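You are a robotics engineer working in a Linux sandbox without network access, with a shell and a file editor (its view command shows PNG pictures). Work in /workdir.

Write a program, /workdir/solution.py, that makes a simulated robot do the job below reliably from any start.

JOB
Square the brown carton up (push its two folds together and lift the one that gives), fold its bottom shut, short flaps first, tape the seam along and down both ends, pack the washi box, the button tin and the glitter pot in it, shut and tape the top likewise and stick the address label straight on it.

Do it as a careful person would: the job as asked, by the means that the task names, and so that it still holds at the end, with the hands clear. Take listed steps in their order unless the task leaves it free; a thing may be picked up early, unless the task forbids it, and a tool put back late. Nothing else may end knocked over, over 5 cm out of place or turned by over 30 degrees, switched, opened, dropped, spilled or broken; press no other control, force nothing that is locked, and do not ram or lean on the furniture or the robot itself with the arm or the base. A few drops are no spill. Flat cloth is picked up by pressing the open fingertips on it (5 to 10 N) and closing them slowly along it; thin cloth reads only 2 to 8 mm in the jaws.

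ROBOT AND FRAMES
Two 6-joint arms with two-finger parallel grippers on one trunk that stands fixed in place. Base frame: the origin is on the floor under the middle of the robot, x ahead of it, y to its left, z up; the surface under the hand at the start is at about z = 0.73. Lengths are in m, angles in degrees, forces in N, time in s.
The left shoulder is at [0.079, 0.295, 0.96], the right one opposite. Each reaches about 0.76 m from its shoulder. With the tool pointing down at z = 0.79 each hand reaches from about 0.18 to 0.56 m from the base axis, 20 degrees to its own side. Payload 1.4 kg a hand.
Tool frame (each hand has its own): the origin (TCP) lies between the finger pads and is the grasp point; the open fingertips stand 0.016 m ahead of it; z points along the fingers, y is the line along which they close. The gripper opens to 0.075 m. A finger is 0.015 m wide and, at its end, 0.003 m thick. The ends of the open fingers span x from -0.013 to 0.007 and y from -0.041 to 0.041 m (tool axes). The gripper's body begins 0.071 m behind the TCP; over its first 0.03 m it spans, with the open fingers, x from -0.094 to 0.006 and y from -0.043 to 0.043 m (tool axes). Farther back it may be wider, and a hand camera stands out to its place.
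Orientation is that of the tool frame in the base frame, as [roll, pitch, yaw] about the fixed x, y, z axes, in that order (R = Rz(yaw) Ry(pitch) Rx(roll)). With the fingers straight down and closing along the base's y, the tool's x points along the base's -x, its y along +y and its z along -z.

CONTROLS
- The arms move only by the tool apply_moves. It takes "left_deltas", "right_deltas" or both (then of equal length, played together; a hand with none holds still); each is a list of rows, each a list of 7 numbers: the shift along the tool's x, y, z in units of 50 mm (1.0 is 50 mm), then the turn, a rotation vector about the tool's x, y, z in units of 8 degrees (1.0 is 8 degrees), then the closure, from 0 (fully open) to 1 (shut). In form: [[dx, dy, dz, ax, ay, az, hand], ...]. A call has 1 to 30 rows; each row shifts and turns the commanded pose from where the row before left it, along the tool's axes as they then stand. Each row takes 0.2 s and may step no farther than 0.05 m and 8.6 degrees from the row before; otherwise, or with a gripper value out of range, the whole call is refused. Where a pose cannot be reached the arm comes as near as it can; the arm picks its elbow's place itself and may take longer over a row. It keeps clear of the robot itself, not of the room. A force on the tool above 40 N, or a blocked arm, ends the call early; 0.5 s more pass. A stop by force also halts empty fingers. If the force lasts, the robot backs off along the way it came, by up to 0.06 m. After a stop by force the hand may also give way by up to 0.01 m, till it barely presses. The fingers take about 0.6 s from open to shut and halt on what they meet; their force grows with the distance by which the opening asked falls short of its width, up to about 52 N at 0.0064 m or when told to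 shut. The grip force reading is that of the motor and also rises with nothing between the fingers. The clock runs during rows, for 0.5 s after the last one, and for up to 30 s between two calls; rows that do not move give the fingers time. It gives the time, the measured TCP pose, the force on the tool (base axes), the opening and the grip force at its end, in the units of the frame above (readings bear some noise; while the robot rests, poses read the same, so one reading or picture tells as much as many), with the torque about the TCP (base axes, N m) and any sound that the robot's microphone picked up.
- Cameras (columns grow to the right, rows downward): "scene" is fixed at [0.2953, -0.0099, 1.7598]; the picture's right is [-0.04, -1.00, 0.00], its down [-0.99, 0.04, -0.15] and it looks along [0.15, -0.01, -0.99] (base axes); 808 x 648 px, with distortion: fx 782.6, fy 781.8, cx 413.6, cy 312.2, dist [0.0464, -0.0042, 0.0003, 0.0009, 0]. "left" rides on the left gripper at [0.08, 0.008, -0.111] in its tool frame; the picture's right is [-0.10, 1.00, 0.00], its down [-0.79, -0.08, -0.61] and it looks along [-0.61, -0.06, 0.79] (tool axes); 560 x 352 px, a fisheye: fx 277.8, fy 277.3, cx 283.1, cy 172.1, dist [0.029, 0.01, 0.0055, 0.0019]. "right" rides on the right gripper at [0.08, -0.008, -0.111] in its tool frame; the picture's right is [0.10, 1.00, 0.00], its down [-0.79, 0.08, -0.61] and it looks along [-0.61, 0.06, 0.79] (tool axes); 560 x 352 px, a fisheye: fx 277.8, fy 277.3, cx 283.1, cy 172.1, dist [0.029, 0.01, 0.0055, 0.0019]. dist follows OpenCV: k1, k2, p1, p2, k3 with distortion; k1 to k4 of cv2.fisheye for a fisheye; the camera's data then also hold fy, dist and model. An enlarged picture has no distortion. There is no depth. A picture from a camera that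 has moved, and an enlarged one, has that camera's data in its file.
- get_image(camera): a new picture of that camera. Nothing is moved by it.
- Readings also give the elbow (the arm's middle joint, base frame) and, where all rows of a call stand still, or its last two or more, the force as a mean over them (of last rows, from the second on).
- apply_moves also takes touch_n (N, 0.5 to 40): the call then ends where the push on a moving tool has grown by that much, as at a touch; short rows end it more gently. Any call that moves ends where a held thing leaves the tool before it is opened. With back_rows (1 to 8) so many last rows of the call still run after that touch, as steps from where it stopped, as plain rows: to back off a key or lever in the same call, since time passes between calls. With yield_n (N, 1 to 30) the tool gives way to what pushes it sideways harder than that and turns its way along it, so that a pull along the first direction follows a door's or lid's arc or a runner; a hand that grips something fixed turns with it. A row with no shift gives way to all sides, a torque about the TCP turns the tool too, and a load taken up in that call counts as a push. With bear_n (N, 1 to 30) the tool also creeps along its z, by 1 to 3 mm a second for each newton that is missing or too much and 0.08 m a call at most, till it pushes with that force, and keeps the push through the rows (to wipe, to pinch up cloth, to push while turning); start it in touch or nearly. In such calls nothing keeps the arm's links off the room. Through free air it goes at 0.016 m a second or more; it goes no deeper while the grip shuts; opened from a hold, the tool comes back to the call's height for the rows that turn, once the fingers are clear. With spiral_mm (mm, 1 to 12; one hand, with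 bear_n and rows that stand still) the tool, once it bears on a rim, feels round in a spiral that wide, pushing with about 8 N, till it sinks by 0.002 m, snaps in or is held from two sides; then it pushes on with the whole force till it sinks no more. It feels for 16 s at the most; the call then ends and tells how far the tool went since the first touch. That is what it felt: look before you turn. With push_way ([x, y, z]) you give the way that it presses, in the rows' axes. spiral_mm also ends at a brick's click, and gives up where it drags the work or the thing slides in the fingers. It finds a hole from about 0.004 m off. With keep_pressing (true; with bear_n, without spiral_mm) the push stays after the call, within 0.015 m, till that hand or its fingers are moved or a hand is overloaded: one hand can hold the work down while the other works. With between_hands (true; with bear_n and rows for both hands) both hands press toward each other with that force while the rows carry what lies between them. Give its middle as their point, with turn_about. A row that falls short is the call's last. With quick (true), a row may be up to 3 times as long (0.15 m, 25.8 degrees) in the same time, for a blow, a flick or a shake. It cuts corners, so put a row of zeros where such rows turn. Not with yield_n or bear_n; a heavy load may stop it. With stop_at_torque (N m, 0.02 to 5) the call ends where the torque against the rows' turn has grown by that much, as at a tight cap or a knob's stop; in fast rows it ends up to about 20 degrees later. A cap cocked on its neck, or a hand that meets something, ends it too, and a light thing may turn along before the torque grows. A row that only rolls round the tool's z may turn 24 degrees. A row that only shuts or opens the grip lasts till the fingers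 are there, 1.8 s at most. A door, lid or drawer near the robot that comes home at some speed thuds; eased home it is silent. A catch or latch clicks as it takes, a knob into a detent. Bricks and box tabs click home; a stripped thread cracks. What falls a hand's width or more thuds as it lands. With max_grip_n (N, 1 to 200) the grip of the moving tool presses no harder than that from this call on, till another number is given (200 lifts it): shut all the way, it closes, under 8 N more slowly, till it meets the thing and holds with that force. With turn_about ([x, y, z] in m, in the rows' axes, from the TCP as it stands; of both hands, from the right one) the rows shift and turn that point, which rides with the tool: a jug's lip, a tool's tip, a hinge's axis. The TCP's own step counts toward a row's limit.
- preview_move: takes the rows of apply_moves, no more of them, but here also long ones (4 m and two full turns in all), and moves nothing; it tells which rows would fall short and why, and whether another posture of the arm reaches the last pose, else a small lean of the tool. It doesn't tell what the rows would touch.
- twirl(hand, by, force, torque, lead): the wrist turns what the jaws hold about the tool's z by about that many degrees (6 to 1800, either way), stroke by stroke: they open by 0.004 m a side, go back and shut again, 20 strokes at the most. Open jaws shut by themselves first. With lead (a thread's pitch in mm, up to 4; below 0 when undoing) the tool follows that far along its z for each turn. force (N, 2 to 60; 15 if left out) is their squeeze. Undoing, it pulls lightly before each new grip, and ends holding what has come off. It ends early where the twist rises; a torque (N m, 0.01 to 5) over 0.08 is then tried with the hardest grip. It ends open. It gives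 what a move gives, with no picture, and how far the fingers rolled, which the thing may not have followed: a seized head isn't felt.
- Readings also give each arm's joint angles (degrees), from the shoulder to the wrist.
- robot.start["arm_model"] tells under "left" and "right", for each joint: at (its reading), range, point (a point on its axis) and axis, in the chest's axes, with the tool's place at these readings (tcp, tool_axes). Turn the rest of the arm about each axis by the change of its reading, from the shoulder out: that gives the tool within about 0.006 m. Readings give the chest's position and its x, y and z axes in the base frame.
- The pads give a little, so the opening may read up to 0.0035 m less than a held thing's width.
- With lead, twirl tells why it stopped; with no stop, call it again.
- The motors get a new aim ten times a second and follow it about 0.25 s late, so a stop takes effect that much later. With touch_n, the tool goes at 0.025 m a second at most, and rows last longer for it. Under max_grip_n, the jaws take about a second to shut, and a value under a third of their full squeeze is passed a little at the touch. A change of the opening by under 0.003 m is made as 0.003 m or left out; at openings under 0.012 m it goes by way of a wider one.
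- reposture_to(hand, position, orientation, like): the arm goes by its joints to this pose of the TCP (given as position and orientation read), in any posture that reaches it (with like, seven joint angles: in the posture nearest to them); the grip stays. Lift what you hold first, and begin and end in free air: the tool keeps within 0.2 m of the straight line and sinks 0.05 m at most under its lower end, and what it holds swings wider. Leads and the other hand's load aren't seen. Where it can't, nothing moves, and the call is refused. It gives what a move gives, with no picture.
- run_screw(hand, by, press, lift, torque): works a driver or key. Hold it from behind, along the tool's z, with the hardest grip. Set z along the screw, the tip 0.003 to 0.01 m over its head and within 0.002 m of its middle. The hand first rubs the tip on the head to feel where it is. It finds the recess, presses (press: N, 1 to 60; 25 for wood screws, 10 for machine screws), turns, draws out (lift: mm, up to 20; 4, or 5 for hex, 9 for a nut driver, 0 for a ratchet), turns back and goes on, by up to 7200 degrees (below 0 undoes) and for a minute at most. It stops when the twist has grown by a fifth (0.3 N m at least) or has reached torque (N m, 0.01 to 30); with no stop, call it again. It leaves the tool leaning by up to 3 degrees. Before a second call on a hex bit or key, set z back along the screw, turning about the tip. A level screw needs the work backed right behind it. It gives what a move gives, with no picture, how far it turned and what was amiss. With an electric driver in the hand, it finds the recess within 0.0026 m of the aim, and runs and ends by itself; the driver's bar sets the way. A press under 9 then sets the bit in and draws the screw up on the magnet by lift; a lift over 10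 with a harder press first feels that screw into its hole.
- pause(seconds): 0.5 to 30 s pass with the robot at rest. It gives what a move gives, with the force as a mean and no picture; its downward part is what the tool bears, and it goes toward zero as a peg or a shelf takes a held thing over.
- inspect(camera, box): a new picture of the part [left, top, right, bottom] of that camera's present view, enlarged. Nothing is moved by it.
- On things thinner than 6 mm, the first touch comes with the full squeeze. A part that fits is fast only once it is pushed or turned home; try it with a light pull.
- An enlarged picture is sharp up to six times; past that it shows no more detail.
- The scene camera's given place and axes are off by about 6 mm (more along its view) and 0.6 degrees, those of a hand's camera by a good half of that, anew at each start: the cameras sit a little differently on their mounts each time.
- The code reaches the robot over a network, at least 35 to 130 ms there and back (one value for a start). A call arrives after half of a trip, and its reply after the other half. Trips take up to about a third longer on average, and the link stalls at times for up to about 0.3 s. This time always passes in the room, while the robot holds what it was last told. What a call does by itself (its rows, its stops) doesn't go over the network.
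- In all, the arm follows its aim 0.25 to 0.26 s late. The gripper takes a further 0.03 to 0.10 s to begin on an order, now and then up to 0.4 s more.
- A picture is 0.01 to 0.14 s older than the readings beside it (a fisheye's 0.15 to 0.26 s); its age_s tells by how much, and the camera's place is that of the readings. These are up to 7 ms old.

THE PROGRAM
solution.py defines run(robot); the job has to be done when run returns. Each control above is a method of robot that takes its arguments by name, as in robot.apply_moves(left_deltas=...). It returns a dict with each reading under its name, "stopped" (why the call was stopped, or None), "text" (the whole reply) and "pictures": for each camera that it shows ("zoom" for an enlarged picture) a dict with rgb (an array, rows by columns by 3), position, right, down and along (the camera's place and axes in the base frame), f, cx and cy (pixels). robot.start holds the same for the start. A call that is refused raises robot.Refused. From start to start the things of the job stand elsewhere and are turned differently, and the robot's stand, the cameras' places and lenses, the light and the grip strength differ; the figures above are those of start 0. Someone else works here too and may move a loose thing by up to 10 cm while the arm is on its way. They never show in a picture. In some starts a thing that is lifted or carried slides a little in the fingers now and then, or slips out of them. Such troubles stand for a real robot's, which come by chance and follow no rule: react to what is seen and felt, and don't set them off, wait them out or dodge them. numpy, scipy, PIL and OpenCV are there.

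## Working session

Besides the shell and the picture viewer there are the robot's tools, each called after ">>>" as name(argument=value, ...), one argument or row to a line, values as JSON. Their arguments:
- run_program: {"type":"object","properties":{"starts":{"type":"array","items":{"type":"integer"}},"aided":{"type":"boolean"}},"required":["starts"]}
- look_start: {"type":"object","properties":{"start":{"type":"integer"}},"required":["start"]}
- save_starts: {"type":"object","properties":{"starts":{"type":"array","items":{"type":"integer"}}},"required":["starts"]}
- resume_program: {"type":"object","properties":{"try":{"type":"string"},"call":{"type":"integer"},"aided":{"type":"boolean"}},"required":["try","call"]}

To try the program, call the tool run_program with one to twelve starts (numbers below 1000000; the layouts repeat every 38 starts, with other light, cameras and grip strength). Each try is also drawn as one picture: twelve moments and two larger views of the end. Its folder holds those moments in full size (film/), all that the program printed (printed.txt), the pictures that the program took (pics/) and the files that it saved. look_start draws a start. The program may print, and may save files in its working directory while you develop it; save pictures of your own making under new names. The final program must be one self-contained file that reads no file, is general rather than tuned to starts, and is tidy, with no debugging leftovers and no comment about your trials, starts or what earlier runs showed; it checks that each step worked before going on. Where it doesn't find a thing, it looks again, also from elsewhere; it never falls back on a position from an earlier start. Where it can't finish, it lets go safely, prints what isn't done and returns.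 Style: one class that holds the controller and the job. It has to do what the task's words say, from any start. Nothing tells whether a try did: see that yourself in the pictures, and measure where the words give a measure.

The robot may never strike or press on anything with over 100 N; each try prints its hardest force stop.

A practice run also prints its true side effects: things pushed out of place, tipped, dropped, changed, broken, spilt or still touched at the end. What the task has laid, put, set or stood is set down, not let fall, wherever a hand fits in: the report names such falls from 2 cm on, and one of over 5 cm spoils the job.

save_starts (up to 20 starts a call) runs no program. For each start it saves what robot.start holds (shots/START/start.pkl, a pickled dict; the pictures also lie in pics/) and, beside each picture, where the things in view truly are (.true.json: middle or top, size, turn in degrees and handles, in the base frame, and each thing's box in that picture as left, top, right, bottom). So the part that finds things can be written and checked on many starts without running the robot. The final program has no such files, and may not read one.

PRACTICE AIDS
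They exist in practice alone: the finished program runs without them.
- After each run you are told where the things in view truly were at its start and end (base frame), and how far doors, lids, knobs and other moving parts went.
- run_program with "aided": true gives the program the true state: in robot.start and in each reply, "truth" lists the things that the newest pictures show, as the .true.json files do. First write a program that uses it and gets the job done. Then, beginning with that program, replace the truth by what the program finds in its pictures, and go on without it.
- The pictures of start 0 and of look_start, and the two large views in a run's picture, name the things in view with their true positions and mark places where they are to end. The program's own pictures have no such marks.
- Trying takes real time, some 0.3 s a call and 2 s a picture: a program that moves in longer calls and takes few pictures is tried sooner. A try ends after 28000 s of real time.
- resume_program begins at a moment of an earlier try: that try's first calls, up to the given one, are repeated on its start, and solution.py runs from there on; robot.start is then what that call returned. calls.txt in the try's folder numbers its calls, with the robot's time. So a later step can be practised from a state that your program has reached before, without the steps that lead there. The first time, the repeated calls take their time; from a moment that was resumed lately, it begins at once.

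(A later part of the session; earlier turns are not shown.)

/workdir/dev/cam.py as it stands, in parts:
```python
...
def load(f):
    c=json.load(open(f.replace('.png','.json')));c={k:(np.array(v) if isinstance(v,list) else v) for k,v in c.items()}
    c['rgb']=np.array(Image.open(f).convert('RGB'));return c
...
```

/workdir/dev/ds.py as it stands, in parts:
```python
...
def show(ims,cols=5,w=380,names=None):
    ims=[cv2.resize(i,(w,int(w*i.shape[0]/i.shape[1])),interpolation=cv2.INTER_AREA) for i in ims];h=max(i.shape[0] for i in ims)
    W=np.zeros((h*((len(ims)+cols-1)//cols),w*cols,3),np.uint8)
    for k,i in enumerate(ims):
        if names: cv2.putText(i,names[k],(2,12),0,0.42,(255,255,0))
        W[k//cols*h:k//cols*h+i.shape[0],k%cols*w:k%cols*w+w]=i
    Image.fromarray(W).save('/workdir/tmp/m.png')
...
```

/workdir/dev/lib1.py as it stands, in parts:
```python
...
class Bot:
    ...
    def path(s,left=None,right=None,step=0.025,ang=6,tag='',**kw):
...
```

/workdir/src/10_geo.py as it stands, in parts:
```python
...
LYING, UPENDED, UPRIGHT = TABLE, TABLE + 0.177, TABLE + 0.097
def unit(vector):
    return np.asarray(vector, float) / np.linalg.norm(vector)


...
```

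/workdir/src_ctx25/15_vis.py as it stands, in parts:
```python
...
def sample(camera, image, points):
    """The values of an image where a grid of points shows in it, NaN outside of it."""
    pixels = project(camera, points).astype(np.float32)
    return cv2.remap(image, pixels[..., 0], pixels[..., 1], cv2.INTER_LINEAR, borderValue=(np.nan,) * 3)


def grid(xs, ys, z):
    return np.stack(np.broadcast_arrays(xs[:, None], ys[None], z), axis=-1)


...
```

>>> run_program(
  starts=[275,276,277,278,279,280,281,282,283,284,285,286],
)

```text
start 275: the program ran to its end; ended at 1448 s after 766 calls; force stops 0; side effects: none; picture: runs/161_start275/film.png
truly, at the start (base frame, m): brown carton middle [0.483, -0.172, 0.732], turned -89.0 degrees; washi box middle [0.441, 0.184, 0.75], turned -113.0 degrees; brown carton inside top [0.441, -0.172, 0.813], turned -89.0 degrees; button tin middle [0.536, 0.198, 0.752], turned -100.0 degrees; glitter pot middle [0.505, 0.113, 0.761], turned -110.0 degrees; address label middle [0.631, 0.116, 0.811], turned -110.0 degrees; brown carton left bottom flap middle [0.398, -0.142, 0.738], turned to 0.0 degrees (shut 90.0, open 0.0); brown carton front bottom flap middle [0.395, -0.172, 0.732], turned to 0.0 degrees (shut 90.0, open 0.0); brown carton left wall middle [0.483, -0.142, 0.738], turned to 2.0 degrees (shut 90.0, open 0.0); brown carton back bottom flap middle [0.396, -0.332, 0.741], turned to 0.0 degrees (shut 90.0, open 0.0); brown carton back wall middle [0.485, -0.332, 0.741], turned to 178.0 degrees (shut 90.0, open 0.0); brown carton left top flap middle [0.568, -0.141, 0.738], turned to 0.0 degrees (shut 90.0, open 0.0); brown carton front top flap middle [0.572, -0.171, 0.732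], turned to 0.0 degrees (shut 90.0, open 0.0); card mat middle [0.563, 0.14, 0.733], turned -110.0 degrees; brown carton back top flap middle [0.574, -0.331, 0.741], turned to 0.0 degrees (shut 90.0, open 0.0); label feeder middle [0.655, 0.107, 0.773], turned -110.0 degrees
truly, at the end (base frame, m): brown carton middle [0.536, -0.124, 0.78], turned -55.0 degrees; brown carton inside top [0.469, -0.171, 0.738], turned -55.0 degrees; glitter pot middle [0.448, -0.189, 0.758], turned -39.0 degrees; address label middle [0.442, -0.19, 0.83], turned -145.0 degrees
truly, parts that move: brown carton left bottom flap turns from 90 (shut) to 0 (open) degrees: 0 at the start, 0 to 157.7 on the way, 89.7 at the end; brown carton front bottom flap turns from 90 (shut) to 0 (open) degrees: 0 at the start, -1.5 to 91.2 on the way, 90 at the end; brown carton left wall turns from 90 (shut) to 0 (open) degrees: 2 at the start, 2 to 135 on the way, 91.8 at the end; brown carton back bottom flap turns from 90 (shut) to 0 (open) degrees: 0 at the start, -20.8 to 91.2 on the way, 90 at the end; brown carton back wall turns from 90 (shut) to 0 (open) degrees: 178 at the start, 45 to 178 on the way, 88.2 at the end; brown carton left top flap turns from 90 (shut) to 0 (open) degrees: 0 at the start, 0 to 114.1 on the way, 90 at the end; brown carton front top flap turns from 90 (shut) to 0 (open) degrees: 0 at the start, -3.2 to 90.3 on the way, 90.2 at the end; brown carton back top flap turns from 90 (shut) to 0 (open) degrees: 0 at the start, -8.5 to 90.3 on the way, 90.3 at the end

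start 276: the program ran to its end; ended at 1374 s after 740 calls; force stops 0; side effects: none; picture: runs/161_start276/film.png
truly, at the start (base frame, m): brown carton middle [0.505, -0.022, 0.732], turned -95.0 degrees; washi box middle [0.593, 0.149, 0.75], turned 2.0 degrees; brown carton inside top [0.463, -0.018, 0.813], turned -95.0 degrees; button tin middle [0.54, 0.229, 0.752], turned 15.0 degrees; glitter pot middle [0.63, 0.238, 0.761], turned 5.0 degrees; address label middle [0.574, 0.35, 0.811], turned 5.0 degrees; brown carton front bottom flap middle [0.417, -0.014, 0.732], turned to 0.0 degrees (shut 90.0, open 0.0); brown carton left bottom flap middle [0.423, 0.016, 0.738], turned to 0.0 degrees (shut 90.0, open 0.0); brown carton back bottom flap middle [0.402, -0.173, 0.741], turned to 0.0 degrees (shut 90.0, open 0.0); brown carton left wall middle [0.508, 0.008, 0.738], turned to 2.0 degrees (shut 90.0, open 0.0); brown carton back wall middle [0.49, -0.181, 0.741], turned to 178.0 degrees (shut 90.0, open 0.0); brown carton left top flap middle [0.592, 0.0, 0.738], turned to 0.0 degrees (shut 90.0, open 0.0); brown carton front top flap middle [0.593, -0.03, 0.732], turned to 0.0 degrees (shut 90.0, open 0.0); brown carton back top flap middle [0.579, -0.189, 0.741], turned to 0.0 degrees (shut 90.0, open 0.0); label feeder middle [0.572, 0.376, 0.773], turned 5.0 degrees
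truly, at the end (base frame, m): brown carton middle [0.509, -0.086, 0.78], turned -50.0 degrees; glitter pot middle [0.419, -0.163, 0.759], turned -66.0 degrees; address label middle [0.47, -0.114, 0.83], turned -139.0 degrees; label feeder middle [0.572, 0.376, 0.773], turned 5.0 degrees; card mat middle [0.581, 0.278, 0.733], turned 5.0 degrees; brown carton left wall middle [0.376, -0.056, 0.78], turned to 87.7 degrees (shut 90.0, open 0.0)
truly, parts that move: brown carton front bottom flap turns from 90 (shut) to 0 (open) degrees: 0 at the start, -3.6 to 90.5 on the way, 90 at the end; brown carton left bottom flap turns from 90 (shut) to 0 (open) degrees: 0 at the start, 0 to 163.9 on the way, 89.7 at the end; brown carton back bottom flap turns from 90 (shut) to 0 (open) degrees: 0 at the start, -15 to 90.4 on the way, 90 at the end; brown carton left wall turns from 90 (shut) to 0 (open) degrees: 2 at the start, 2 to 135 on the way, 87.7 at the end; brown carton back wall turns from 90 (shut) to 0 (open) degrees: 178 at the start, 45 to 178 on the way, 92.3 at the end; brown carton left top flap turns from 90 (shut) to 0 (open) degrees: 0 at the start, -0.1 to 113.4 on the way, 89.9 at the end; brown carton front top flap turns from 90 (shut) to 0 (open) degrees: 0 at the start, -1.1 to 90.3 on the way, 90.2 at the end; brown carton back top flap turns from 90 (shut) to 0 (open) degrees: 0 at the start, -2.6 to 90.3 on the way, 90.2 at the end

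start 277: the program ran to its end; ended at 1479 s after 828 calls; force stops 0; side effects: none; picture: runs/161_start277/film.png
truly, at the start (base frame, m): brown carton middle [0.439, -0.093, 0.732], turned -73.0 degrees; washi box middle [0.505, 0.118, 0.75], turned 36.0 degrees; brown carton inside top [0.399, -0.106, 0.813], turned -73.0 degrees; button tin middle [0.417, 0.157, 0.752], turned 49.0 degrees; glitter pot middle [0.487, 0.213, 0.761], turned 39.0 degrees; address label middle [0.379, 0.276, 0.811], turned 39.0 degrees; brown carton left bottom flap middle [0.349, -0.089, 0.738], turned to 0.0 degrees (shut 90.0, open 0.0); brown carton front bottom flap middle [0.354, -0.119, 0.732], turned to 0.0 degrees (shut 90.0, open 0.0); label feeder middle [0.363, 0.297, 0.773], turned 39.0 degrees; brown carton left wall middle [0.431, -0.064, 0.738], turned to 2.0 degrees (shut 90.0, open 0.0); card mat middle [0.424, 0.22, 0.733], turned 39.0 degrees; brown carton back bottom flap middle [0.401, -0.272, 0.741], turned to 0.0 degrees (shut 90.0, open 0.0); brown carton left top flap middle [0.512, -0.04, 0.738], turned to 0.0 degrees (shut 90.0, open 0.0); brown carton front top flap middle [0.524, -0.067, 0.732], turned to 0.0 degrees (shut 90.0, open 0.0); brown carton back wall middle [0.486, -0.246, 0.741], turned to 178.0 degrees (shut 90.0, open 0.0); brown carton back top flap middle [0.571, -0.22, 0.741], turned to 0.0 degrees (shut 90.0, open 0.0)
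truly, at the end (base frame, m): brown carton middle [0.519, -0.184, 0.78], turned -105.0 degrees; brown carton inside top [0.44, -0.163, 0.738], turned -105.0 degrees; glitter pot middle [0.408, -0.148, 0.758], turned -76.0 degrees; address label middle [0.478, -0.179, 0.83], turned -15.0 degrees; label feeder middle [0.363, 0.297, 0.773], turned 38.0 degrees; card mat middle [0.424, 0.22, 0.733], turned 39.0 degrees
truly, parts that move: brown carton left bottom flap turns from 90 (shut) to 0 (open) degrees: 0 at the start, 0 to 166.7 on the way, 89.7 at the end; brown carton front bottom flap turns from 90 (shut) to 0 (open) degrees: 0 at the start, -1.5 to 90.6 on the way, 90 at the end; brown carton left wall turns from 90 (shut) to 0 (open) degrees: 2 at the start, 2 to 135 on the way, 88 at the end; brown carton back bottom flap turns from 90 (shut) to 0 (open) degrees: 0 at the start, -19.9 to 90.4 on the way, 90 at the end; brown carton left top flap turns from 90 (shut) to 0 (open) degrees: 0 at the start, 0 to 115.3 on the way, 90 at the end; brown carton front top flap turns from 90 (shut) to 0 (open) degrees: 0 at the start, -6.8 to 90.3 on the way, 90.3 at the end; brown carton back wall turns from 90 (shut) to 0 (open) degrees: 178 at the start, 45 to 178 on the way, 92 at the end; brown carton back top flap turns from 90 (shut) to 0 (open) degrees: 0 at the start, -6.4 to 90.3 on the way, 90.1 at the end

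start 278: the program ran to its end; ended at 1433 s after 783 calls; force stops 0; side effects: none; picture: runs/161_start278/film.png
truly, at the start (base frame, m): brown carton middle [0.434, -0.195, 0.732], turned -90.0 degrees; washi box middle [0.477, 0.251, 0.75], turned -173.0 degrees; brown carton inside top [0.391, -0.195, 0.813], turned -90.0 degrees; button tin middle [0.536, 0.175, 0.752], turned -160.0 degrees; glitter pot middle [0.447, 0.16, 0.761], turned -170.0 degrees; address label middle [0.511, 0.052, 0.811], turned -170.0 degrees; brown carton left bottom flap middle [0.349, -0.165, 0.738], turned to 0.0 degrees (shut 90.0, open 0.0); brown carton front bottom flap middle [0.345, -0.195, 0.732], turned to 0.0 degrees (shut 90.0, open 0.0); brown carton left wall middle [0.434, -0.165, 0.738], turned to 2.0 degrees (shut 90.0, open 0.0); brown carton left top flap middle [0.518, -0.165, 0.738], turned to 0.0 degrees (shut 90.0, open 0.0); brown carton front top flap middle [0.522, -0.195, 0.732], turned to 0.0 degrees (shut 90.0, open 0.0); label feeder middle [0.515, 0.026, 0.773], turned -170.0 degrees; brown carton back bottom flap middle [0.345, -0.355, 0.741], turned to 0.0 degrees (shut 90.0, open 0.0); card mat middle [0.499, 0.123, 0.733], turned -170.0 degrees; brown carton back wall middle [0.434, -0.355, 0.741], turned to 178.0 degrees (shut 90.0, open 0.0); brown carton back top flap middle [0.522, -0.355, 0.741], turned to 0.0 degrees (shut 90.0, open 0.0)
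truly, at the end (base frame, m): brown carton middle [0.523, -0.189, 0.78], turned -70.0 degrees; glitter pot middle [0.419, -0.237, 0.759], turned 100.0 degrees; address label middle [0.488, -0.206, 0.83], turned -161.0 degrees; card mat middle [0.501, 0.124, 0.733], turned -170.0 degrees
truly, parts that move: brown carton left bottom flap turns from 90 (shut) to 0 (open) degrees: 0 at the start, 0 to 161.4 on the way, 89.7 at the end; brown carton front bottom flap turns from 90 (shut) to 0 (open) degrees: 0 at the start, -4.1 to 90.6 on the way, 90 at the end; brown carton left wall turns from 90 (shut) to 0 (open) degrees: 2 at the start, 2 to 135 on the way, 87.7 at the end; brown carton left top flap turns from 90 (shut) to 0 (open) degrees: 0 at the start, 0 to 115.4 on the way, 89.9 at the end; brown carton front top flap turns from 90 (shut) to 0 (open) degrees: 0 at the start, -1.4 to 90.3 on the way, 90.2 at the end; brown carton back bottom flap turns from 90 (shut) to 0 (open) degrees: 0 at the start, -19.7 to 90.4 on the way, 90 at the end; brown carton back wall turns from 90 (shut) to 0 (open) degrees: 178 at the start, 45 to 178 on the way, 92.3 at the end; brown carton back top flap turns from 90 (shut) to 0 (open) degrees: 0 at the start, -4.8 to 90.3 on the way, 90.2 at the end

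start 279: the program ran to its end; ended at 1625 s after 897 calls; force stops 0; side effects: swap label is still touched; picture: runs/161_start279/film.png
truly, at the start (base frame, m): brown carton middle [0.43, -0.195, 0.732], turned -97.0 degrees; washi box middle [0.442, 0.074, 0.75], turned -70.0 degrees; brown carton inside top [0.388, -0.189, 0.813], turned -97.0 degrees; button tin middle [0.503, 0.149, 0.752], turned -57.0 degrees; glitter pot middle [0.538, 0.066, 0.761], turned -67.0 degrees; address label middle [0.628, 0.153, 0.811], turned -67.0 degrees; brown carton left bottom flap middle [0.349, -0.154, 0.738], turned to 0.0 degrees (shut 90.0, open 0.0); brown carton front bottom flap middle [0.342, -0.184, 0.732], turned to 0.0 degrees (shut 90.0, open 0.0); brown carton left wall middle [0.434, -0.165, 0.738], turned to 2.0 degrees (shut 90.0, open 0.0); brown carton left top flap middle [0.518, -0.175, 0.738], turned to 0.0 degrees (shut 90.0, open 0.0); brown carton back bottom flap middle [0.322, -0.342, 0.741], turned to 0.0 degrees (shut 90.0, open 0.0); brown carton front top flap middle [0.518, -0.206, 0.732], turned to 0.0 degrees (shut 90.0, open 0.0); brown carton back wall middle [0.41, -0.353, 0.741], turned to 178.0 degrees (shut 90.0, open 0.0); brown carton back top flap middle [0.499, -0.364, 0.741], turned to 0.0 degrees (shut 90.0, open 0.0); card mat middle [0.562, 0.125, 0.733], turned -67.0 degrees; label feeder middle [0.652, 0.163, 0.773], turned -67.0 degrees
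truly, at the end (base frame, m): brown carton middle [0.471, -0.161, 0.78], turned -88.0 degrees; address label middle [0.291, 0.253, 0.996], turned -19.0 degrees
truly, parts that move: brown carton left bottom flap turns from 90 (shut) to 0 (open) degrees: 0 at the start, 0 to 163.2 on the way, 89.7 at the end; brown carton front bottom flap turns from 90 (shut) to 0 (open) degrees: 0 at the start, -4 to 90.6 on the way, 90 at the end; brown carton left wall turns from 90 (shut) to 0 (open) degrees: 2 at the start, 2 to 135 on the way, 87.8 at the end; brown carton left top flap turns from 90 (shut) to 0 (open) degrees: 0 at the start, 0 to 112.6 on the way, 89.9 at the end; brown carton back bottom flap turns from 90 (shut) to 0 (open) degrees: 0 at the start, -20.7 to 90.4 on the way, 90 at the end; brown carton front top flap turns from 90 (shut) to 0 (open) degrees: 0 at the start, -1.5 to 90.3 on the way, 90.2 at the end; brown carton back wall turns from 90 (shut) to 0 (open) degrees: 178 at the start, 45 to 178 on the way, 92.2 at the end; brown carton back top flap turns from 90 (shut) to 0 (open) degrees: 0 at the start, -9.5 to 90.3 on the way, 90.2 at the end
Stopped because the label is out of reach. Not done: stick label, put gun back

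start 280: the program ran to its end; ended at 1355 s after 746 calls; force stops 0; side effects: none; picture: runs/161_start280/film.png
truly, at the start (base frame, m): washi box middle [0.439, 0.096, 0.75], turned -79.0 degrees; brown carton inside top [0.521, -0.117, 0.813], turned -121.0 degrees; button tin middle [0.511, 0.16, 0.752], turned -66.0 degrees; glitter pot middle [0.532, 0.073, 0.761], turned -76.0 degrees; address label middle [0.636, 0.144, 0.811], turned -76.0 degrees; brown carton back bottom flap middle [0.399, -0.231, 0.741], turned to 0.0 degrees (shut 90.0, open 0.0); brown carton right bottom flap middle [0.387, -0.259, 0.735], turned to -0.0 degrees (shut 90.0, open 0.0); brown carton front bottom flap middle [0.48, -0.093, 0.732], turned to 0.0 degrees (shut 90.0, open 0.0); brown carton back wall middle [0.475, -0.276, 0.741], turned to 178.0 degrees (shut 90.0, open 0.0); brown carton left bottom flap middle [0.499, -0.069, 0.738], turned to 0.0 degrees (shut 90.0, open 0.0); card mat middle [0.566, 0.127, 0.733], turned -76.0 degrees; brown carton left wall middle [0.572, -0.112, 0.738], turned to 2.0 degrees (shut 90.0, open 0.0); brown carton back top flap middle [0.552, -0.321, 0.741], turned to 0.0 degrees (shut 90.0, open 0.0); label feeder middle [0.661, 0.15, 0.773], turned -76.0 degrees; brown carton front top flap middle [0.633, -0.183, 0.732], turned to 0.0 degrees (shut 90.0, open 0.0); brown carton left top flap middle [0.645, -0.156, 0.738], turned to 0.0 degrees (shut 90.0, open 0.0)
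truly, at the end (base frame, m): brown carton middle [0.552, -0.133, 0.78], turned -79.0 degrees; brown carton inside top [0.472, -0.148, 0.738], turned -79.0 degrees; glitter pot middle [0.436, -0.151, 0.759], turned 169.0 degrees; address label middle [0.434, -0.154, 0.83], turned -170.0 degrees
truly, parts that move: brown carton back bottom flap turns from 90 (shut) to 0 (open) degrees: 0 at the start, -16.4 to 90.4 on the way, 90 at the end; brown carton right bottom flap turns from 90 (shut) to 0 (open) degrees: -0 at the start, -0.2 to 144.8 on the way, 89.7 at the end; brown carton front bottom flap turns from 90 (shut) to 0 (open) degrees: 0 at the start, -4.8 to 90.5 on the way, 90 at the end; brown carton back wall turns from 90 (shut) to 0 (open) degrees: 178 at the start, 45 to 178 on the way, 92.2 at the end; brown carton left bottom flap turns from 90 (shut) to 0 (open) degrees: 0 at the start, 0 to 164.4 on the way, 89.7 at the end; brown carton left wall turns from 90 (shut) to 0 (open) degrees: 2 at the start, 2 to 135 on the way, 87.8 at the end; brown carton back top flap turns from 90 (shut) to 0 (open) degrees: 0 at the start, -3.1 to 90.3 on the way, 90.2 at the end; brown carton front top flap turns from 90 (shut) to 0 (open) degrees: 0 at the start, -5.4 to 90.3 on the way, 90.2 at the end

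start 281: the program ran to its end; ended at 1404 s after 759 calls; force stops 0; side effects: none; picture: runs/161_start281/film.png
truly, at the start (base frame, m): brown carton middle [0.434, -0.145, 0.732], turned -90.0 degrees; washi box middle [0.461, 0.101, 0.75], turned -81.0 degrees; brown carton inside top [0.391, -0.145, 0.813], turned -90.0 degrees; button tin middle [0.535, 0.163, 0.752], turned -68.0 degrees; glitter pot middle [0.553, 0.075, 0.761], turned -78.0 degrees; address label middle [0.658, 0.143, 0.811], turned -78.0 degrees; brown carton left bottom flap middle [0.349, -0.115, 0.738], turned to 0.0 degrees (shut 90.0, open 0.0); brown carton front bottom flap middle [0.345, -0.145, 0.732], turned to 0.0 degrees (shut 90.0, open 0.0); brown carton left wall middle [0.434, -0.115, 0.738], turned to 2.0 degrees (shut 90.0, open 0.0); brown carton back bottom flap middle [0.345, -0.305, 0.741], turned to 0.0 degrees (shut 90.0, open 0.0); brown carton right bottom flap middle [0.349, -0.335, 0.735], turned to -0.0 degrees (shut 90.0, open 0.0); brown carton back wall middle [0.434, -0.305, 0.741], turned to 178.0 degrees (shut 90.0, open 0.0); card mat middle [0.588, 0.128, 0.733], turned -78.0 degrees; brown carton left top flap middle [0.518, -0.115, 0.738], turned to 0.0 degrees (shut 90.0, open 0.0); brown carton right wall middle [0.434, -0.335, 0.735], turned to 2.0 degrees (shut 90.0, open 0.0); brown carton front top flap middle [0.522, -0.145, 0.732], turned to 0.0 degrees (shut 90.0, open 0.0)
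truly, at the end (base frame, m): brown carton middle [0.5, -0.103, 0.78], turned -56.0 degrees; glitter pot middle [0.409, -0.166, 0.759], turned -100.0 degrees; address label middle [0.399, -0.182, 0.83], turned -148.0 degrees
truly, parts that move: brown carton left bottom flap turns from 90 (shut) to 0 (open) degrees: 0 at the start, 0 to 158.3 on the way, 89.7 at the end; brown carton front bottom flap turns from 90 (shut) to 0 (open) degrees: 0 at the start, -2.7 to 90.4 on the way, 90 at the end; brown carton left wall turns from 90 (shut) to 0 (open) degrees: 2 at the start, 2 to 135 on the way, 92.1 at the end; brown carton back bottom flap turns from 90 (shut) to 0 (open) degrees: 0 at the start, -18.4 to 90.5 on the way, 90 at the end; brown carton right bottom flap turns from 90 (shut) to 0 (open) degrees: -0 at the start, -0 to 153.2 on the way, 89.7 at the end; brown carton back wall turns from 90 (shut) to 0 (open) degrees: 178 at the start, 45 to 178 on the way, 87.9 at the end; brown carton left top flap turns from 90 (shut) to 0 (open) degrees: 0 at the start, -0.1 to 113.3 on the way, 89.9 at the end; brown carton right wall turns from 90 (shut) to 0 (open) degrees: 2 at the start, 2 to 135 on the way, 92.1 at the end

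start 282: the program ran to its end; ended at 1598 s after 897 calls; force stops 0; side effects: none; picture: runs/161_start282/film.png
truly, at the start (base frame, m): brown carton middle [0.385, -0.13, 0.732], turned -91.0 degrees; washi box middle [0.348, 0.21, 0.75], turned -100.0 degrees; brown carton inside top [0.342, -0.129, 0.813], turned -91.0 degrees; button tin middle [0.438, 0.244, 0.752], turned -87.0 degrees; glitter pot middle [0.427, 0.154, 0.761], turned -97.0 degrees; address label middle [0.549, 0.184, 0.811], turned -97.0 degrees; brown carton left bottom flap middle [0.3, -0.098, 0.738], turned to 0.0 degrees (shut 90.0, open 0.0); brown carton front bottom flap middle [0.296, -0.128, 0.732], turned to 0.0 degrees (shut 90.0, open 0.0); card mat middle [0.477, 0.193, 0.733], turned -97.0 degrees; brown carton left wall middle [0.385, -0.1, 0.738], turned to 2.0 degrees (shut 90.0, open 0.0); label feeder middle [0.574, 0.181, 0.773], turned -97.0 degrees; brown carton back bottom flap middle [0.292, -0.288, 0.741], turned to 0.0 degrees (shut 90.0, open 0.0); brown carton left top flap middle [0.47, -0.102, 0.738], turned to 0.0 degrees (shut 90.0, open 0.0); brown carton back wall middle [0.381, -0.29, 0.741], turned to 178.0 degrees (shut 90.0, open 0.0); brown carton front top flap middle [0.473, -0.132, 0.732], turned to 0.0 degrees (shut 90.0, open 0.0); brown carton right bottom flap middle [0.295, -0.318, 0.735], turned to -0.0 degrees (shut 90.0, open 0.0)
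truly, at the end (base frame, m): brown carton middle [0.509, -0.1, 0.78], turned -66.0 degrees; brown carton inside top [0.435, -0.134, 0.738], turned -66.0 degrees; glitter pot middle [0.409, -0.131, 0.761], turned 153.0 degrees; address label middle [0.404, -0.16, 0.83], turned -158.0 degrees; card mat middle [0.477, 0.193, 0.733], turned -97.0 degrees; label feeder middle [0.574, 0.181, 0.773], turned -97.0 degrees; brown carton left wall middle [0.39, -0.035, 0.78], turned to 88.0 degrees (shut 90.0, open 0.0)
truly, parts that move: brown carton left bottom flap turns from 90 (shut) to 0 (open) degrees: 0 at the start, 0 to 161.9 on the way, 89.7 at the end; brown carton front bottom flap turns from 90 (shut) to 0 (open) degrees: 0 at the start, -1.5 to 90.6 on the way, 90 at the end; brown carton left wall turns from 90 (shut) to 0 (open) degrees: 2 at the start, 2 to 135 on the way, 88 at the end; brown carton back bottom flap turns from 90 (shut) to 0 (open) degrees: 0 at the start, -14.9 to 90.6 on the way, 90 at the end; brown carton left top flap turns from 90 (shut) to 0 (open) degrees: 0 at the start, 0 to 114.3 on the way, 89.9 at the end; brown carton back wall turns from 90 (shut) to 0 (open) degrees: 178 at the start, 45 to 178 on the way, 92 at the end; brown carton front top flap turns from 90 (shut) to 0 (open) degrees: 0 at the start, -2.4 to 90.3 on the way, 90.2 at the end; brown carton right bottom flap turns from 90 (shut) to 0 (open) degrees: -0 at the start, -0 to 153.8 on the way, 89.7 at the end

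start 283: the program ran to its end; ended at 1331 s after 734 calls; force stops 0; side effects: none; picture: runs/161_start283/film.png
truly, at the start (base frame, m): brown carton middle [0.412, -0.113, 0.732], turned -88.0 degrees; washi box middle [0.315, 0.128, 0.75], turned -73.0 degrees; brown carton inside top [0.37, -0.114, 0.813], turned -88.0 degrees; button tin middle [0.38, 0.199, 0.752], turned -60.0 degrees; glitter pot middle [0.41, 0.114, 0.761], turned -70.0 degrees; address label middle [0.505, 0.196, 0.811], turned -70.0 degrees; brown carton front bottom flap middle [0.323, -0.115, 0.732], turned to 0.0 degrees (shut 90.0, open 0.0); brown carton left bottom flap middle [0.326, -0.085, 0.738], turned to 0.0 degrees (shut 90.0, open 0.0); brown carton left wall middle [0.411, -0.083, 0.738], turned to 2.0 degrees (shut 90.0, open 0.0); brown carton back bottom flap middle [0.327, -0.275, 0.741], turned to 0.0 degrees (shut 90.0, open 0.0); brown carton back wall middle [0.416, -0.273, 0.741], turned to 178.0 degrees (shut 90.0, open 0.0); card mat middle [0.437, 0.172, 0.733], turned -70.0 degrees; brown carton front top flap middle [0.501, -0.11, 0.732], turned to 0.0 degrees (shut 90.0, open 0.0); brown carton left top flap middle [0.496, -0.08, 0.738], turned to 0.0 degrees (shut 90.0, open 0.0); brown carton back top flap middle [0.505, -0.27, 0.741], turned to 0.0 degrees (shut 90.0, open 0.0); label feeder middle [0.53, 0.205, 0.773], turned -70.0 degrees
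truly, at the end (base frame, m): brown carton middle [0.505, -0.102, 0.78], turned -58.0 degrees; brown carton inside top [0.436, -0.145, 0.738], turned -58.0 degrees; glitter pot middle [0.408, -0.156, 0.758], turned 156.0 degrees; address label middle [0.463, -0.126, 0.83], turned -148.0 degrees; card mat middle [0.438, 0.172, 0.733], turned -70.0 degrees; label feeder middle [0.53, 0.205, 0.773], turned -70.0 degrees; brown carton left wall middle [0.378, -0.052, 0.78], turned to 87.8 degrees (shut 90.0, open 0.0)
truly, parts that move: brown carton front bottom flap turns from 90 (shut) to 0 (open) degrees: 0 at the start, -3.4 to 90.5 on the way, 90 at the end; brown carton left bottom flap turns from 90 (shut) to 0 (open) degrees: 0 at the start, 0 to 161.1 on the way, 89.7 at the end; brown carton left wall turns from 90 (shut) to 0 (open) degrees: 2 at the start, 2 to 135 on the way, 87.8 at the end; brown carton back bottom flap turns from 90 (shut) to 0 (open) degrees: 0 at the start, -17.9 to 90.5 on the way, 90 at the end; brown carton back wall turns from 90 (shut) to 0 (open) degrees: 178 at the start, 45 to 178 on the way, 92.2 at the end; brown carton front top flap turns from 90 (shut) to 0 (open) degrees: 0 at the start, -3.6 to 90.3 on the way, 90.3 at the end; brown carton left top flap turns from 90 (shut) to 0 (open) degrees: 0 at the start, 0 to 115 on the way, 90 at the end; brown carton back top flap turns from 90 (shut) to 0 (open) degrees: 0 at the start, -3.1 to 90.3 on the way, 90.2 at the end

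start 284: the program ran to its end; ended at 1302 s after 717 calls; force stops 0; side effects: none; picture: runs/161_start284/film.png
truly, at the start (base frame, m): brown carton middle [0.516, -0.13, 0.732], turned -99.0 degrees; washi box middle [0.482, 0.313, 0.75], turned -162.0 degrees; brown carton inside top [0.475, -0.123, 0.813], turned -99.0 degrees; button tin middle [0.554, 0.25, 0.752], turned -149.0 degrees; glitter pot middle [0.47, 0.218, 0.761], turned -159.0 degrees; address label middle [0.553, 0.124, 0.811], turned -159.0 degrees; brown carton left bottom flap middle [0.437, -0.087, 0.738], turned to 0.0 degrees (shut 90.0, open 0.0); brown carton front bottom flap middle [0.429, -0.116, 0.732], turned to 0.0 degrees (shut 90.0, open 0.0); card mat middle [0.528, 0.192, 0.733], turned -159.0 degrees; brown carton left wall middle [0.521, -0.1, 0.738], turned to 2.0 degrees (shut 90.0, open 0.0); brown carton back bottom flap middle [0.403, -0.273, 0.741], turned to 0.0 degrees (shut 90.0, open 0.0); label feeder middle [0.562, 0.1, 0.773], turned -159.0 degrees; brown carton back wall middle [0.49, -0.288, 0.741], turned to 178.0 degrees (shut 90.0, open 0.0); brown carton left top flap middle [0.605, -0.114, 0.738], turned to 0.0 degrees (shut 90.0, open 0.0); brown carton front top flap middle [0.604, -0.144, 0.732], turned to 0.0 degrees (shut 90.0, open 0.0); brown carton back top flap middle [0.578, -0.302, 0.741], turned to 0.0 degrees (shut 90.0, open 0.0)
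truly, at the end (base frame, m): brown carton middle [0.543, -0.155, 0.78], turned -75.0 degrees; glitter pot middle [0.429, -0.172, 0.761], turned -1.0 degrees; address label middle [0.51, -0.169, 0.83], turned -163.0 degrees; card mat middle [0.528, 0.192, 0.733], turned -159.0 degrees; label feeder middle [0.564, 0.101, 0.773], turned -159.0 degrees
truly, parts that move: brown carton left bottom flap turns from 90 (shut) to 0 (open) degrees: 0 at the start, 0 to 163.7 on the way, 89.7 at the end; brown carton front bottom flap turns from 90 (shut) to 0 (open) degrees: 0 at the start, -1.7 to 90.5 on the way, 90 at the end; brown carton left wall turns from 90 (shut) to 0 (open) degrees: 2 at the start, 2 to 135 on the way, 88 at the end; brown carton back bottom flap turns from 90 (shut) to 0 (open) degrees: 0 at the start, -19.6 to 90.4 on the way, 90 at the end; brown carton back wall turns from 90 (shut) to 0 (open) degrees: 178 at the start, 45 to 178 on the way, 92 at the end; brown carton left top flap turns from 90 (shut) to 0 (open) degrees: 0 at the start, -0.6 to 116.2 on the way, 90 at the end; brown carton front top flap turns from 90 (shut) to 0 (open) degrees: 0 at the start, -1.9 to 90.3 on the way, 90.3 at the end; brown carton back top flap turns from 90 (shut) to 0 (open) degrees: 0 at the start, -5.4 to 90.3 on the way, 90.2 at the end

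start 285: the program ran to its end; ended at 1552 s after 854 calls; force stops 0; side effects: none; picture: runs/161_start285/film.png
truly, at the start (base frame, m): washi box middle [0.45, 0.261, 0.75], turned -157.0 degrees; brown carton inside top [0.491, -0.195, 0.813], turned -90.0 degrees; button tin middle [0.528, 0.204, 0.752], turned -144.0 degrees; glitter pot middle [0.447, 0.165, 0.761], turned -154.0 degrees; address label middle [0.539, 0.08, 0.811], turned -154.0 degrees; card mat middle [0.507, 0.144, 0.733], turned -154.0 degrees; label feeder middle [0.55, 0.056, 0.773], turned -154.0 degrees; brown carton left bottom flap middle [0.449, -0.165, 0.738], turned to 0.0 degrees (shut 90.0, open 0.0); brown carton front bottom flap middle [0.445, -0.195, 0.732], turned to 0.0 degrees (shut 90.0, open 0.0); brown carton left wall middle [0.534, -0.165, 0.738], turned to 2.0 degrees (shut 90.0, open 0.0); brown carton back bottom flap middle [0.445, -0.355, 0.741], turned to 0.0 degrees (shut 90.0, open 0.0); brown carton back wall middle [0.534, -0.355, 0.741], turned to 178.0 degrees (shut 90.0, open 0.0); brown carton left top flap middle [0.619, -0.165, 0.738], turned to 0.0 degrees (shut 90.0, open 0.0); brown carton front top flap middle [0.622, -0.195, 0.732], turned to 0.0 degrees (shut 90.0, open 0.0)
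truly, at the end (base frame, m): brown carton middle [0.566, -0.193, 0.78], turned -79.0 degrees; glitter pot middle [0.459, -0.209, 0.758], turned 162.0 degrees; address label middle [0.528, -0.203, 0.831], turned -166.0 degrees; card mat middle [0.508, 0.146, 0.733], turned -154.0 degrees
truly, parts that move: brown carton left bottom flap turns from 90 (shut) to 0 (open) degrees: 0 at the start, 0 to 167.5 on the way, 89.7 at the end; brown carton front bottom flap turns from 90 (shut) to 0 (open) degrees: 0 at the start, -1.5 to 90.6 on the way, 90 at the end; brown carton left wall turns from 90 (shut) to 0 (open) degrees: 2 at the start, 2 to 135 on the way, 87.8 at the end; brown carton back bottom flap turns from 90 (shut) to 0 (open) degrees: 0 at the start, -15.4 to 90.4 on the way, 90 at the end; brown carton back wall turns from 90 (shut) to 0 (open) degrees: 178 at the start, 45 to 178 on the way, 92.2 at the end; brown carton left top flap turns from 90 (shut) to 0 (open) degrees: 0 at the start, 0 to 112.6 on the way, 90 at the end; brown carton front top flap turns from 90 (shut) to 0 (open) degrees: 0 at the start, -1.3 to 90.3 on the way, 90.3 at the end; brown carton back top flap turns from 90 (shut) to 0 (open) degrees: 0 at the start, -1.5 to 90.3 on the way, 90.1 at the end

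start 286: the program ran to its end; ended at 1768 s after 1002 calls; force stops 0; side effects: none; picture: runs/161_start286/film.png
truly, at the start (base frame, m): brown carton middle [0.414, -0.196, 0.732], turned -73.0 degrees; washi box middle [0.435, 0.305, 0.75], turned -173.0 degrees; brown carton inside top [0.374, -0.208, 0.813], turned -73.0 degrees; button tin middle [0.494, 0.23, 0.752], turned -160.0 degrees; glitter pot middle [0.406, 0.214, 0.761], turned -170.0 degrees; address label middle [0.47, 0.107, 0.811], turned -170.0 degrees; brown carton left bottom flap middle [0.324, -0.192, 0.738], turned to 0.0 degrees (shut 90.0, open 0.0); brown carton left wall middle [0.405, -0.167, 0.738], turned to 2.0 degrees (shut 90.0, open 0.0); brown carton front bottom flap middle [0.329, -0.221, 0.732], turned to 0.0 degrees (shut 90.0, open 0.0); brown carton left top flap middle [0.487, -0.143, 0.738], turned to 0.0 degrees (shut 90.0, open 0.0); label feeder middle [0.475, 0.081, 0.773], turned -170.0 degrees; brown carton front top flap middle [0.499, -0.171, 0.732], turned to 0.0 degrees (shut 90.0, open 0.0); card mat middle [0.458, 0.178, 0.733], turned -170.0 degrees; brown carton back bottom flap middle [0.375, -0.375, 0.741], turned to 0.0 degrees (shut 90.0, open 0.0); brown carton back wall middle [0.46, -0.349, 0.741], turned to 178.0 degrees (shut 90.0, open 0.0); brown carton back top flap middle [0.545, -0.324, 0.741], turned to 0.0 degrees (shut 90.0, open 0.0)
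truly, at the end (base frame, m): brown carton middle [0.525, -0.165, 0.78], turned -74.0 degrees; glitter pot middle [0.418, -0.197, 0.758], turned 89.0 degrees; address label middle [0.484, -0.178, 0.83], turned -164.0 degrees; card mat middle [0.459, 0.177, 0.733], turned -170.0 degrees; label feeder middle [0.477, 0.08, 0.773], turned -169.0 degrees
truly, parts that move: brown carton left bottom flap turns from 90 (shut) to 0 (open) degrees: 0 at the start, 0 to 158.2 on the way, 89.7 at the end; brown carton left wall turns from 90 (shut) to 0 (open) degrees: 2 at the start, 2 to 135 on the way, 88.6 at the end; brown carton front bottom flap turns from 90 (shut) to 0 (open) degrees: 0 at the start, -1.4 to 90.9 on the way, 90 at the end; brown carton left top flap turns from 90 (shut) to 0 (open) degrees: 0 at the start, -0.1 to 116.3 on the way, 90 at the end; brown carton front top flap turns from 90 (shut) to 0 (open) degrees: 0 at the start, -4.6 to 90.3 on the way, 90.3 at the end; brown carton back bottom flap turns from 90 (shut) to 0 (open) degrees: 0 at the start, -17.2 to 90.7 on the way, 90 at the end; brown carton back wall turns from 90 (shut) to 0 (open) degrees: 178 at the start, 45 to 178 on the way, 91.4 at the end; brown carton back top flap turns from 90 (shut) to 0 (open) degrees: 0 at the start, -1.3 to 90.3 on the way, 90.2 at the end
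```

```bash
cd /workdir && ls runs/161_start275 runs/161_start275/film && ls runs/161_start275/pics | grep png | sort -n | tr '\n' ' ' | cut -c1-1500; head -5 runs/161_start275/calls.txt; python3 - <<'E'
exec(open('/workdir/dev/ds.py').read())
ims=[];names=[]
for s in range(275,287):
    P=sorted(glob.glob(f'runs/161_start{s}/pics/*zoom*.png'),key=lambda p:int(os.path.basename(p).split('_')[0]))
    im=np.array(Image.open(P[-1]))[...,:3];h,w=im.shape[:2]
    ims.append(im[int(h*.17):int(h*.83),int(w*.2):int(w*.8)].copy());names.append(str(s))
show(ims,4,400,names)
E
```

```text
runs/161_start275:
calls.txt
film
film.png
pics
printed.txt
solution.py

runs/161_start275/film:
00_0s.png
01_45s.png
02_81s.png
03_132s.png
04_224s.png
05_329s.png
06_511s.png
07_666s.png
08_825s.png
09_1029s.png
10_1205s.png
11_1448s.png
000_left.png 000_right.png 000_scene.png 002_scene.png 003_zoom.png 004_zoom.png 006_zoom.png 009_zoom.png 013_zoom.png 015_zoom.png 018_zoom.png 019_zoom.png 020_zoom.png 021_zoom.png 026_right.png 032_right.png 038_right.png 055_right.png 058_zoom.png 081_zoom.png 155_zoom.png 156_zoom.png 168_zoom.png 180_zoom.png 189_zoom.png 198_zoom.png 212_zoom.png 221_zoom.png 230_zoom.png 234_right.png 236_zoom.png 248_zoom.png 252_right.png 289_zoom.png 293_right.png 302_zoom.png 311_zoom.png 319_zoom.png 324_right.png 326_zoom.png 336_zoom.png 340_right.png 377_zoom.png 381_right.png 383_zoom.png 394_zoom.png 395_zoom.png 396_zoom.png 397_zoom.png 398_zoom.png 399_zoom.png 403_left.png 418_zoom.png 422_right.png 440_zoom.png 441_zoom.png 445_right.png 447_zoom.png 448_zoom.png 449_zoom.png 450_zoom.png 454_left.png 469_zoom.png 473_right.png 476_zoom.png 477_zoom.png 482_right.png 499_zoom.png 500_zoom.png 504_right.png 507_zoom.png 508_zoom.png 509_zoom.png 513_left.png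 527_zoom.png 531_right.png 535_zoom.png 536_zoom.png 540_right.png 557_zoom.png 558_zoom.png 562_right.png 565_zoom.png 573_zoom.png 578_zoom.png 589_zoom.png 610_zoom.png 618_zoom.png 622_right.png 624_zoom.png 633_zoom.png 637_right.png 673_zoom.png 677_right.png 685_zoom.png 693_zoom.png 702_zoom.png 706_right.png 708_zoom.png 716_zoom.png 720_right.png 755_zoom.png 759_right.png 761_zoom.png 769_zoom.png 770_zoom.png 783_zoom.png 802_zoom.png 803_zoom.png 804_zoom.png 808_right.png 813_right.png 827_right.png 
1 4.1 s apply_moves
2 4.2 s get_image
3 4.4 s inspect
4 4.8 s inspect
5 8.1 s apply_moves
```

View /workdir/tmp/m.png

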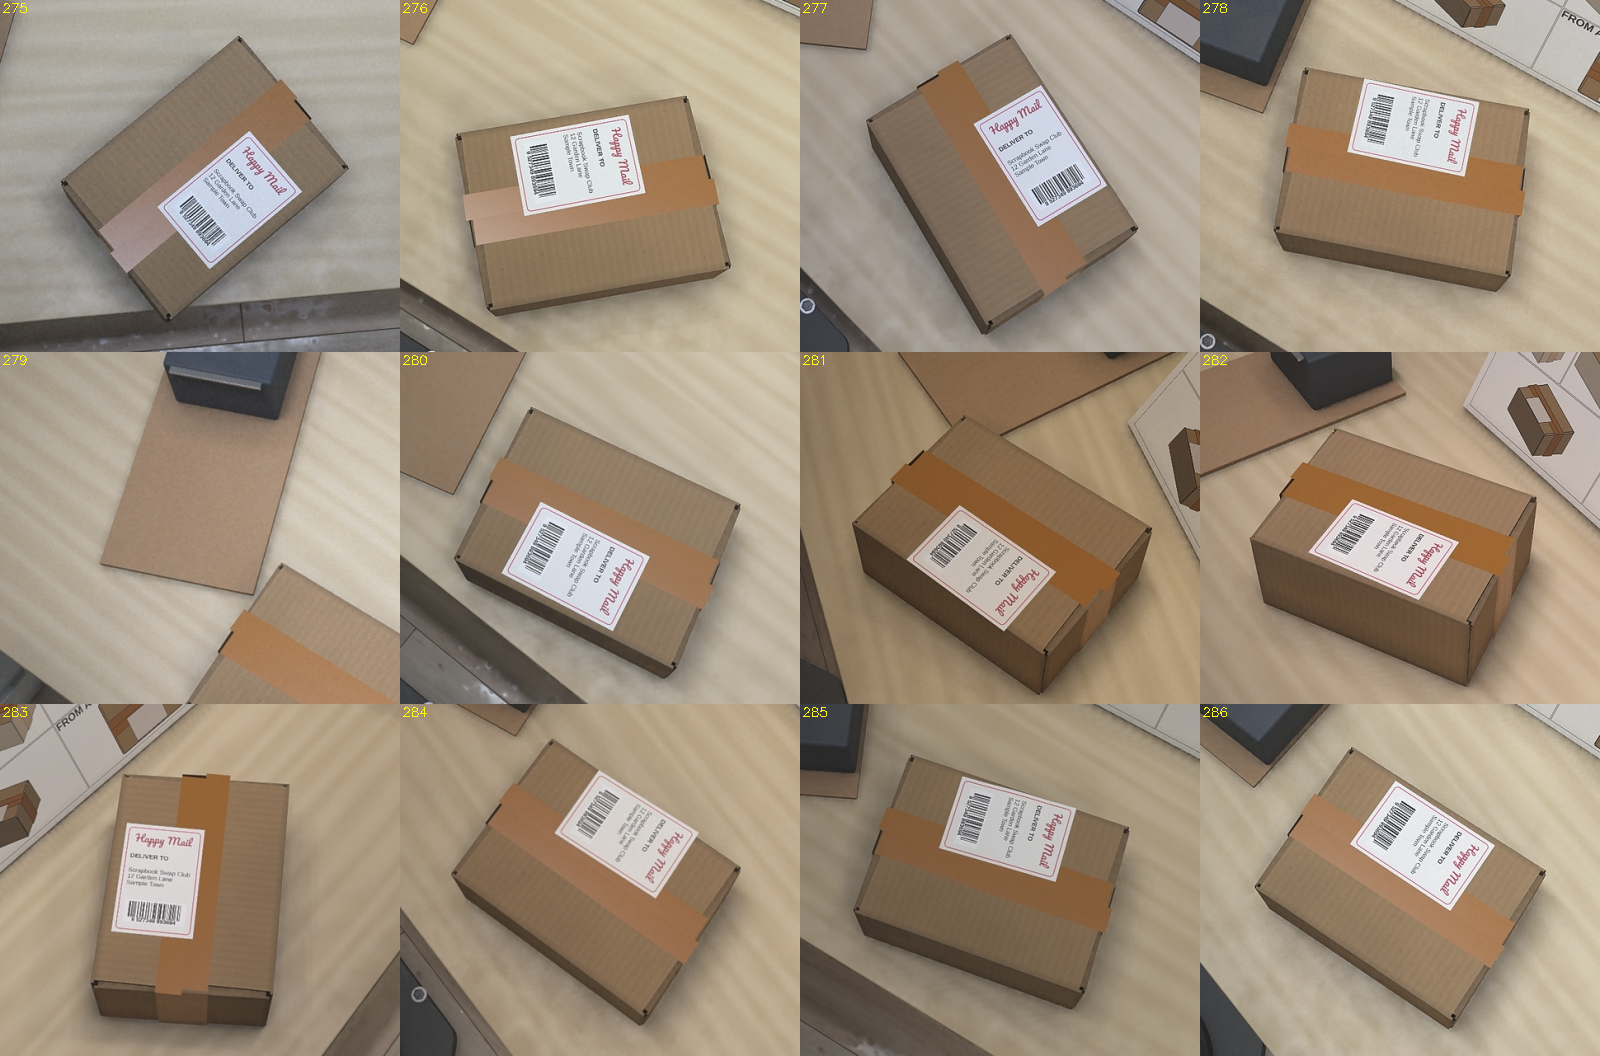

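```bash
cd /workdir; cat > dev/ends.py <<'E'
# the side views that the program took of each taped end
exec(open('/workdir/dev/ds.py').read())
ims=[];names=[]
for run in sorted(glob.glob(f'/workdir/runs/{sys.argv[1]}_*')):
    for p in sorted(glob.glob(run+'/pics/*right.png'),key=lambda p:int(os.path.basename(p).split('_')[0])):
        c=cam.load(p);a=c['along'];q=c['position']
        if a[1]>.6 and -.75<a[2]<-.4 and -.55<q[1]<-.33 and q[0]>.38 and min(abs(q[2]-UPENDED-.11),abs(q[2]-UPRIGHT-.11))<.025:
            g=grid(np.linspace(.09,-.13,176),np.linspace(-.11,.11,176),0);r=unit(np.cross(a,Z));u=np.cross(r,a)
            ims.append(np.uint8(np.nan_to_num(sample(c,c['rgb'].astype(np.float32),q+.2*a+g[...,:1]*u+g[...,1:2]*r))));names.append(run[-3:]+':'+os.path.basename(p).split('_')[0]+'BT'[int(q[2]<.98)])
show(ims,10,176,names);print(len(ims))
E
python3 dev/ends.py 161
```

```text
59
```

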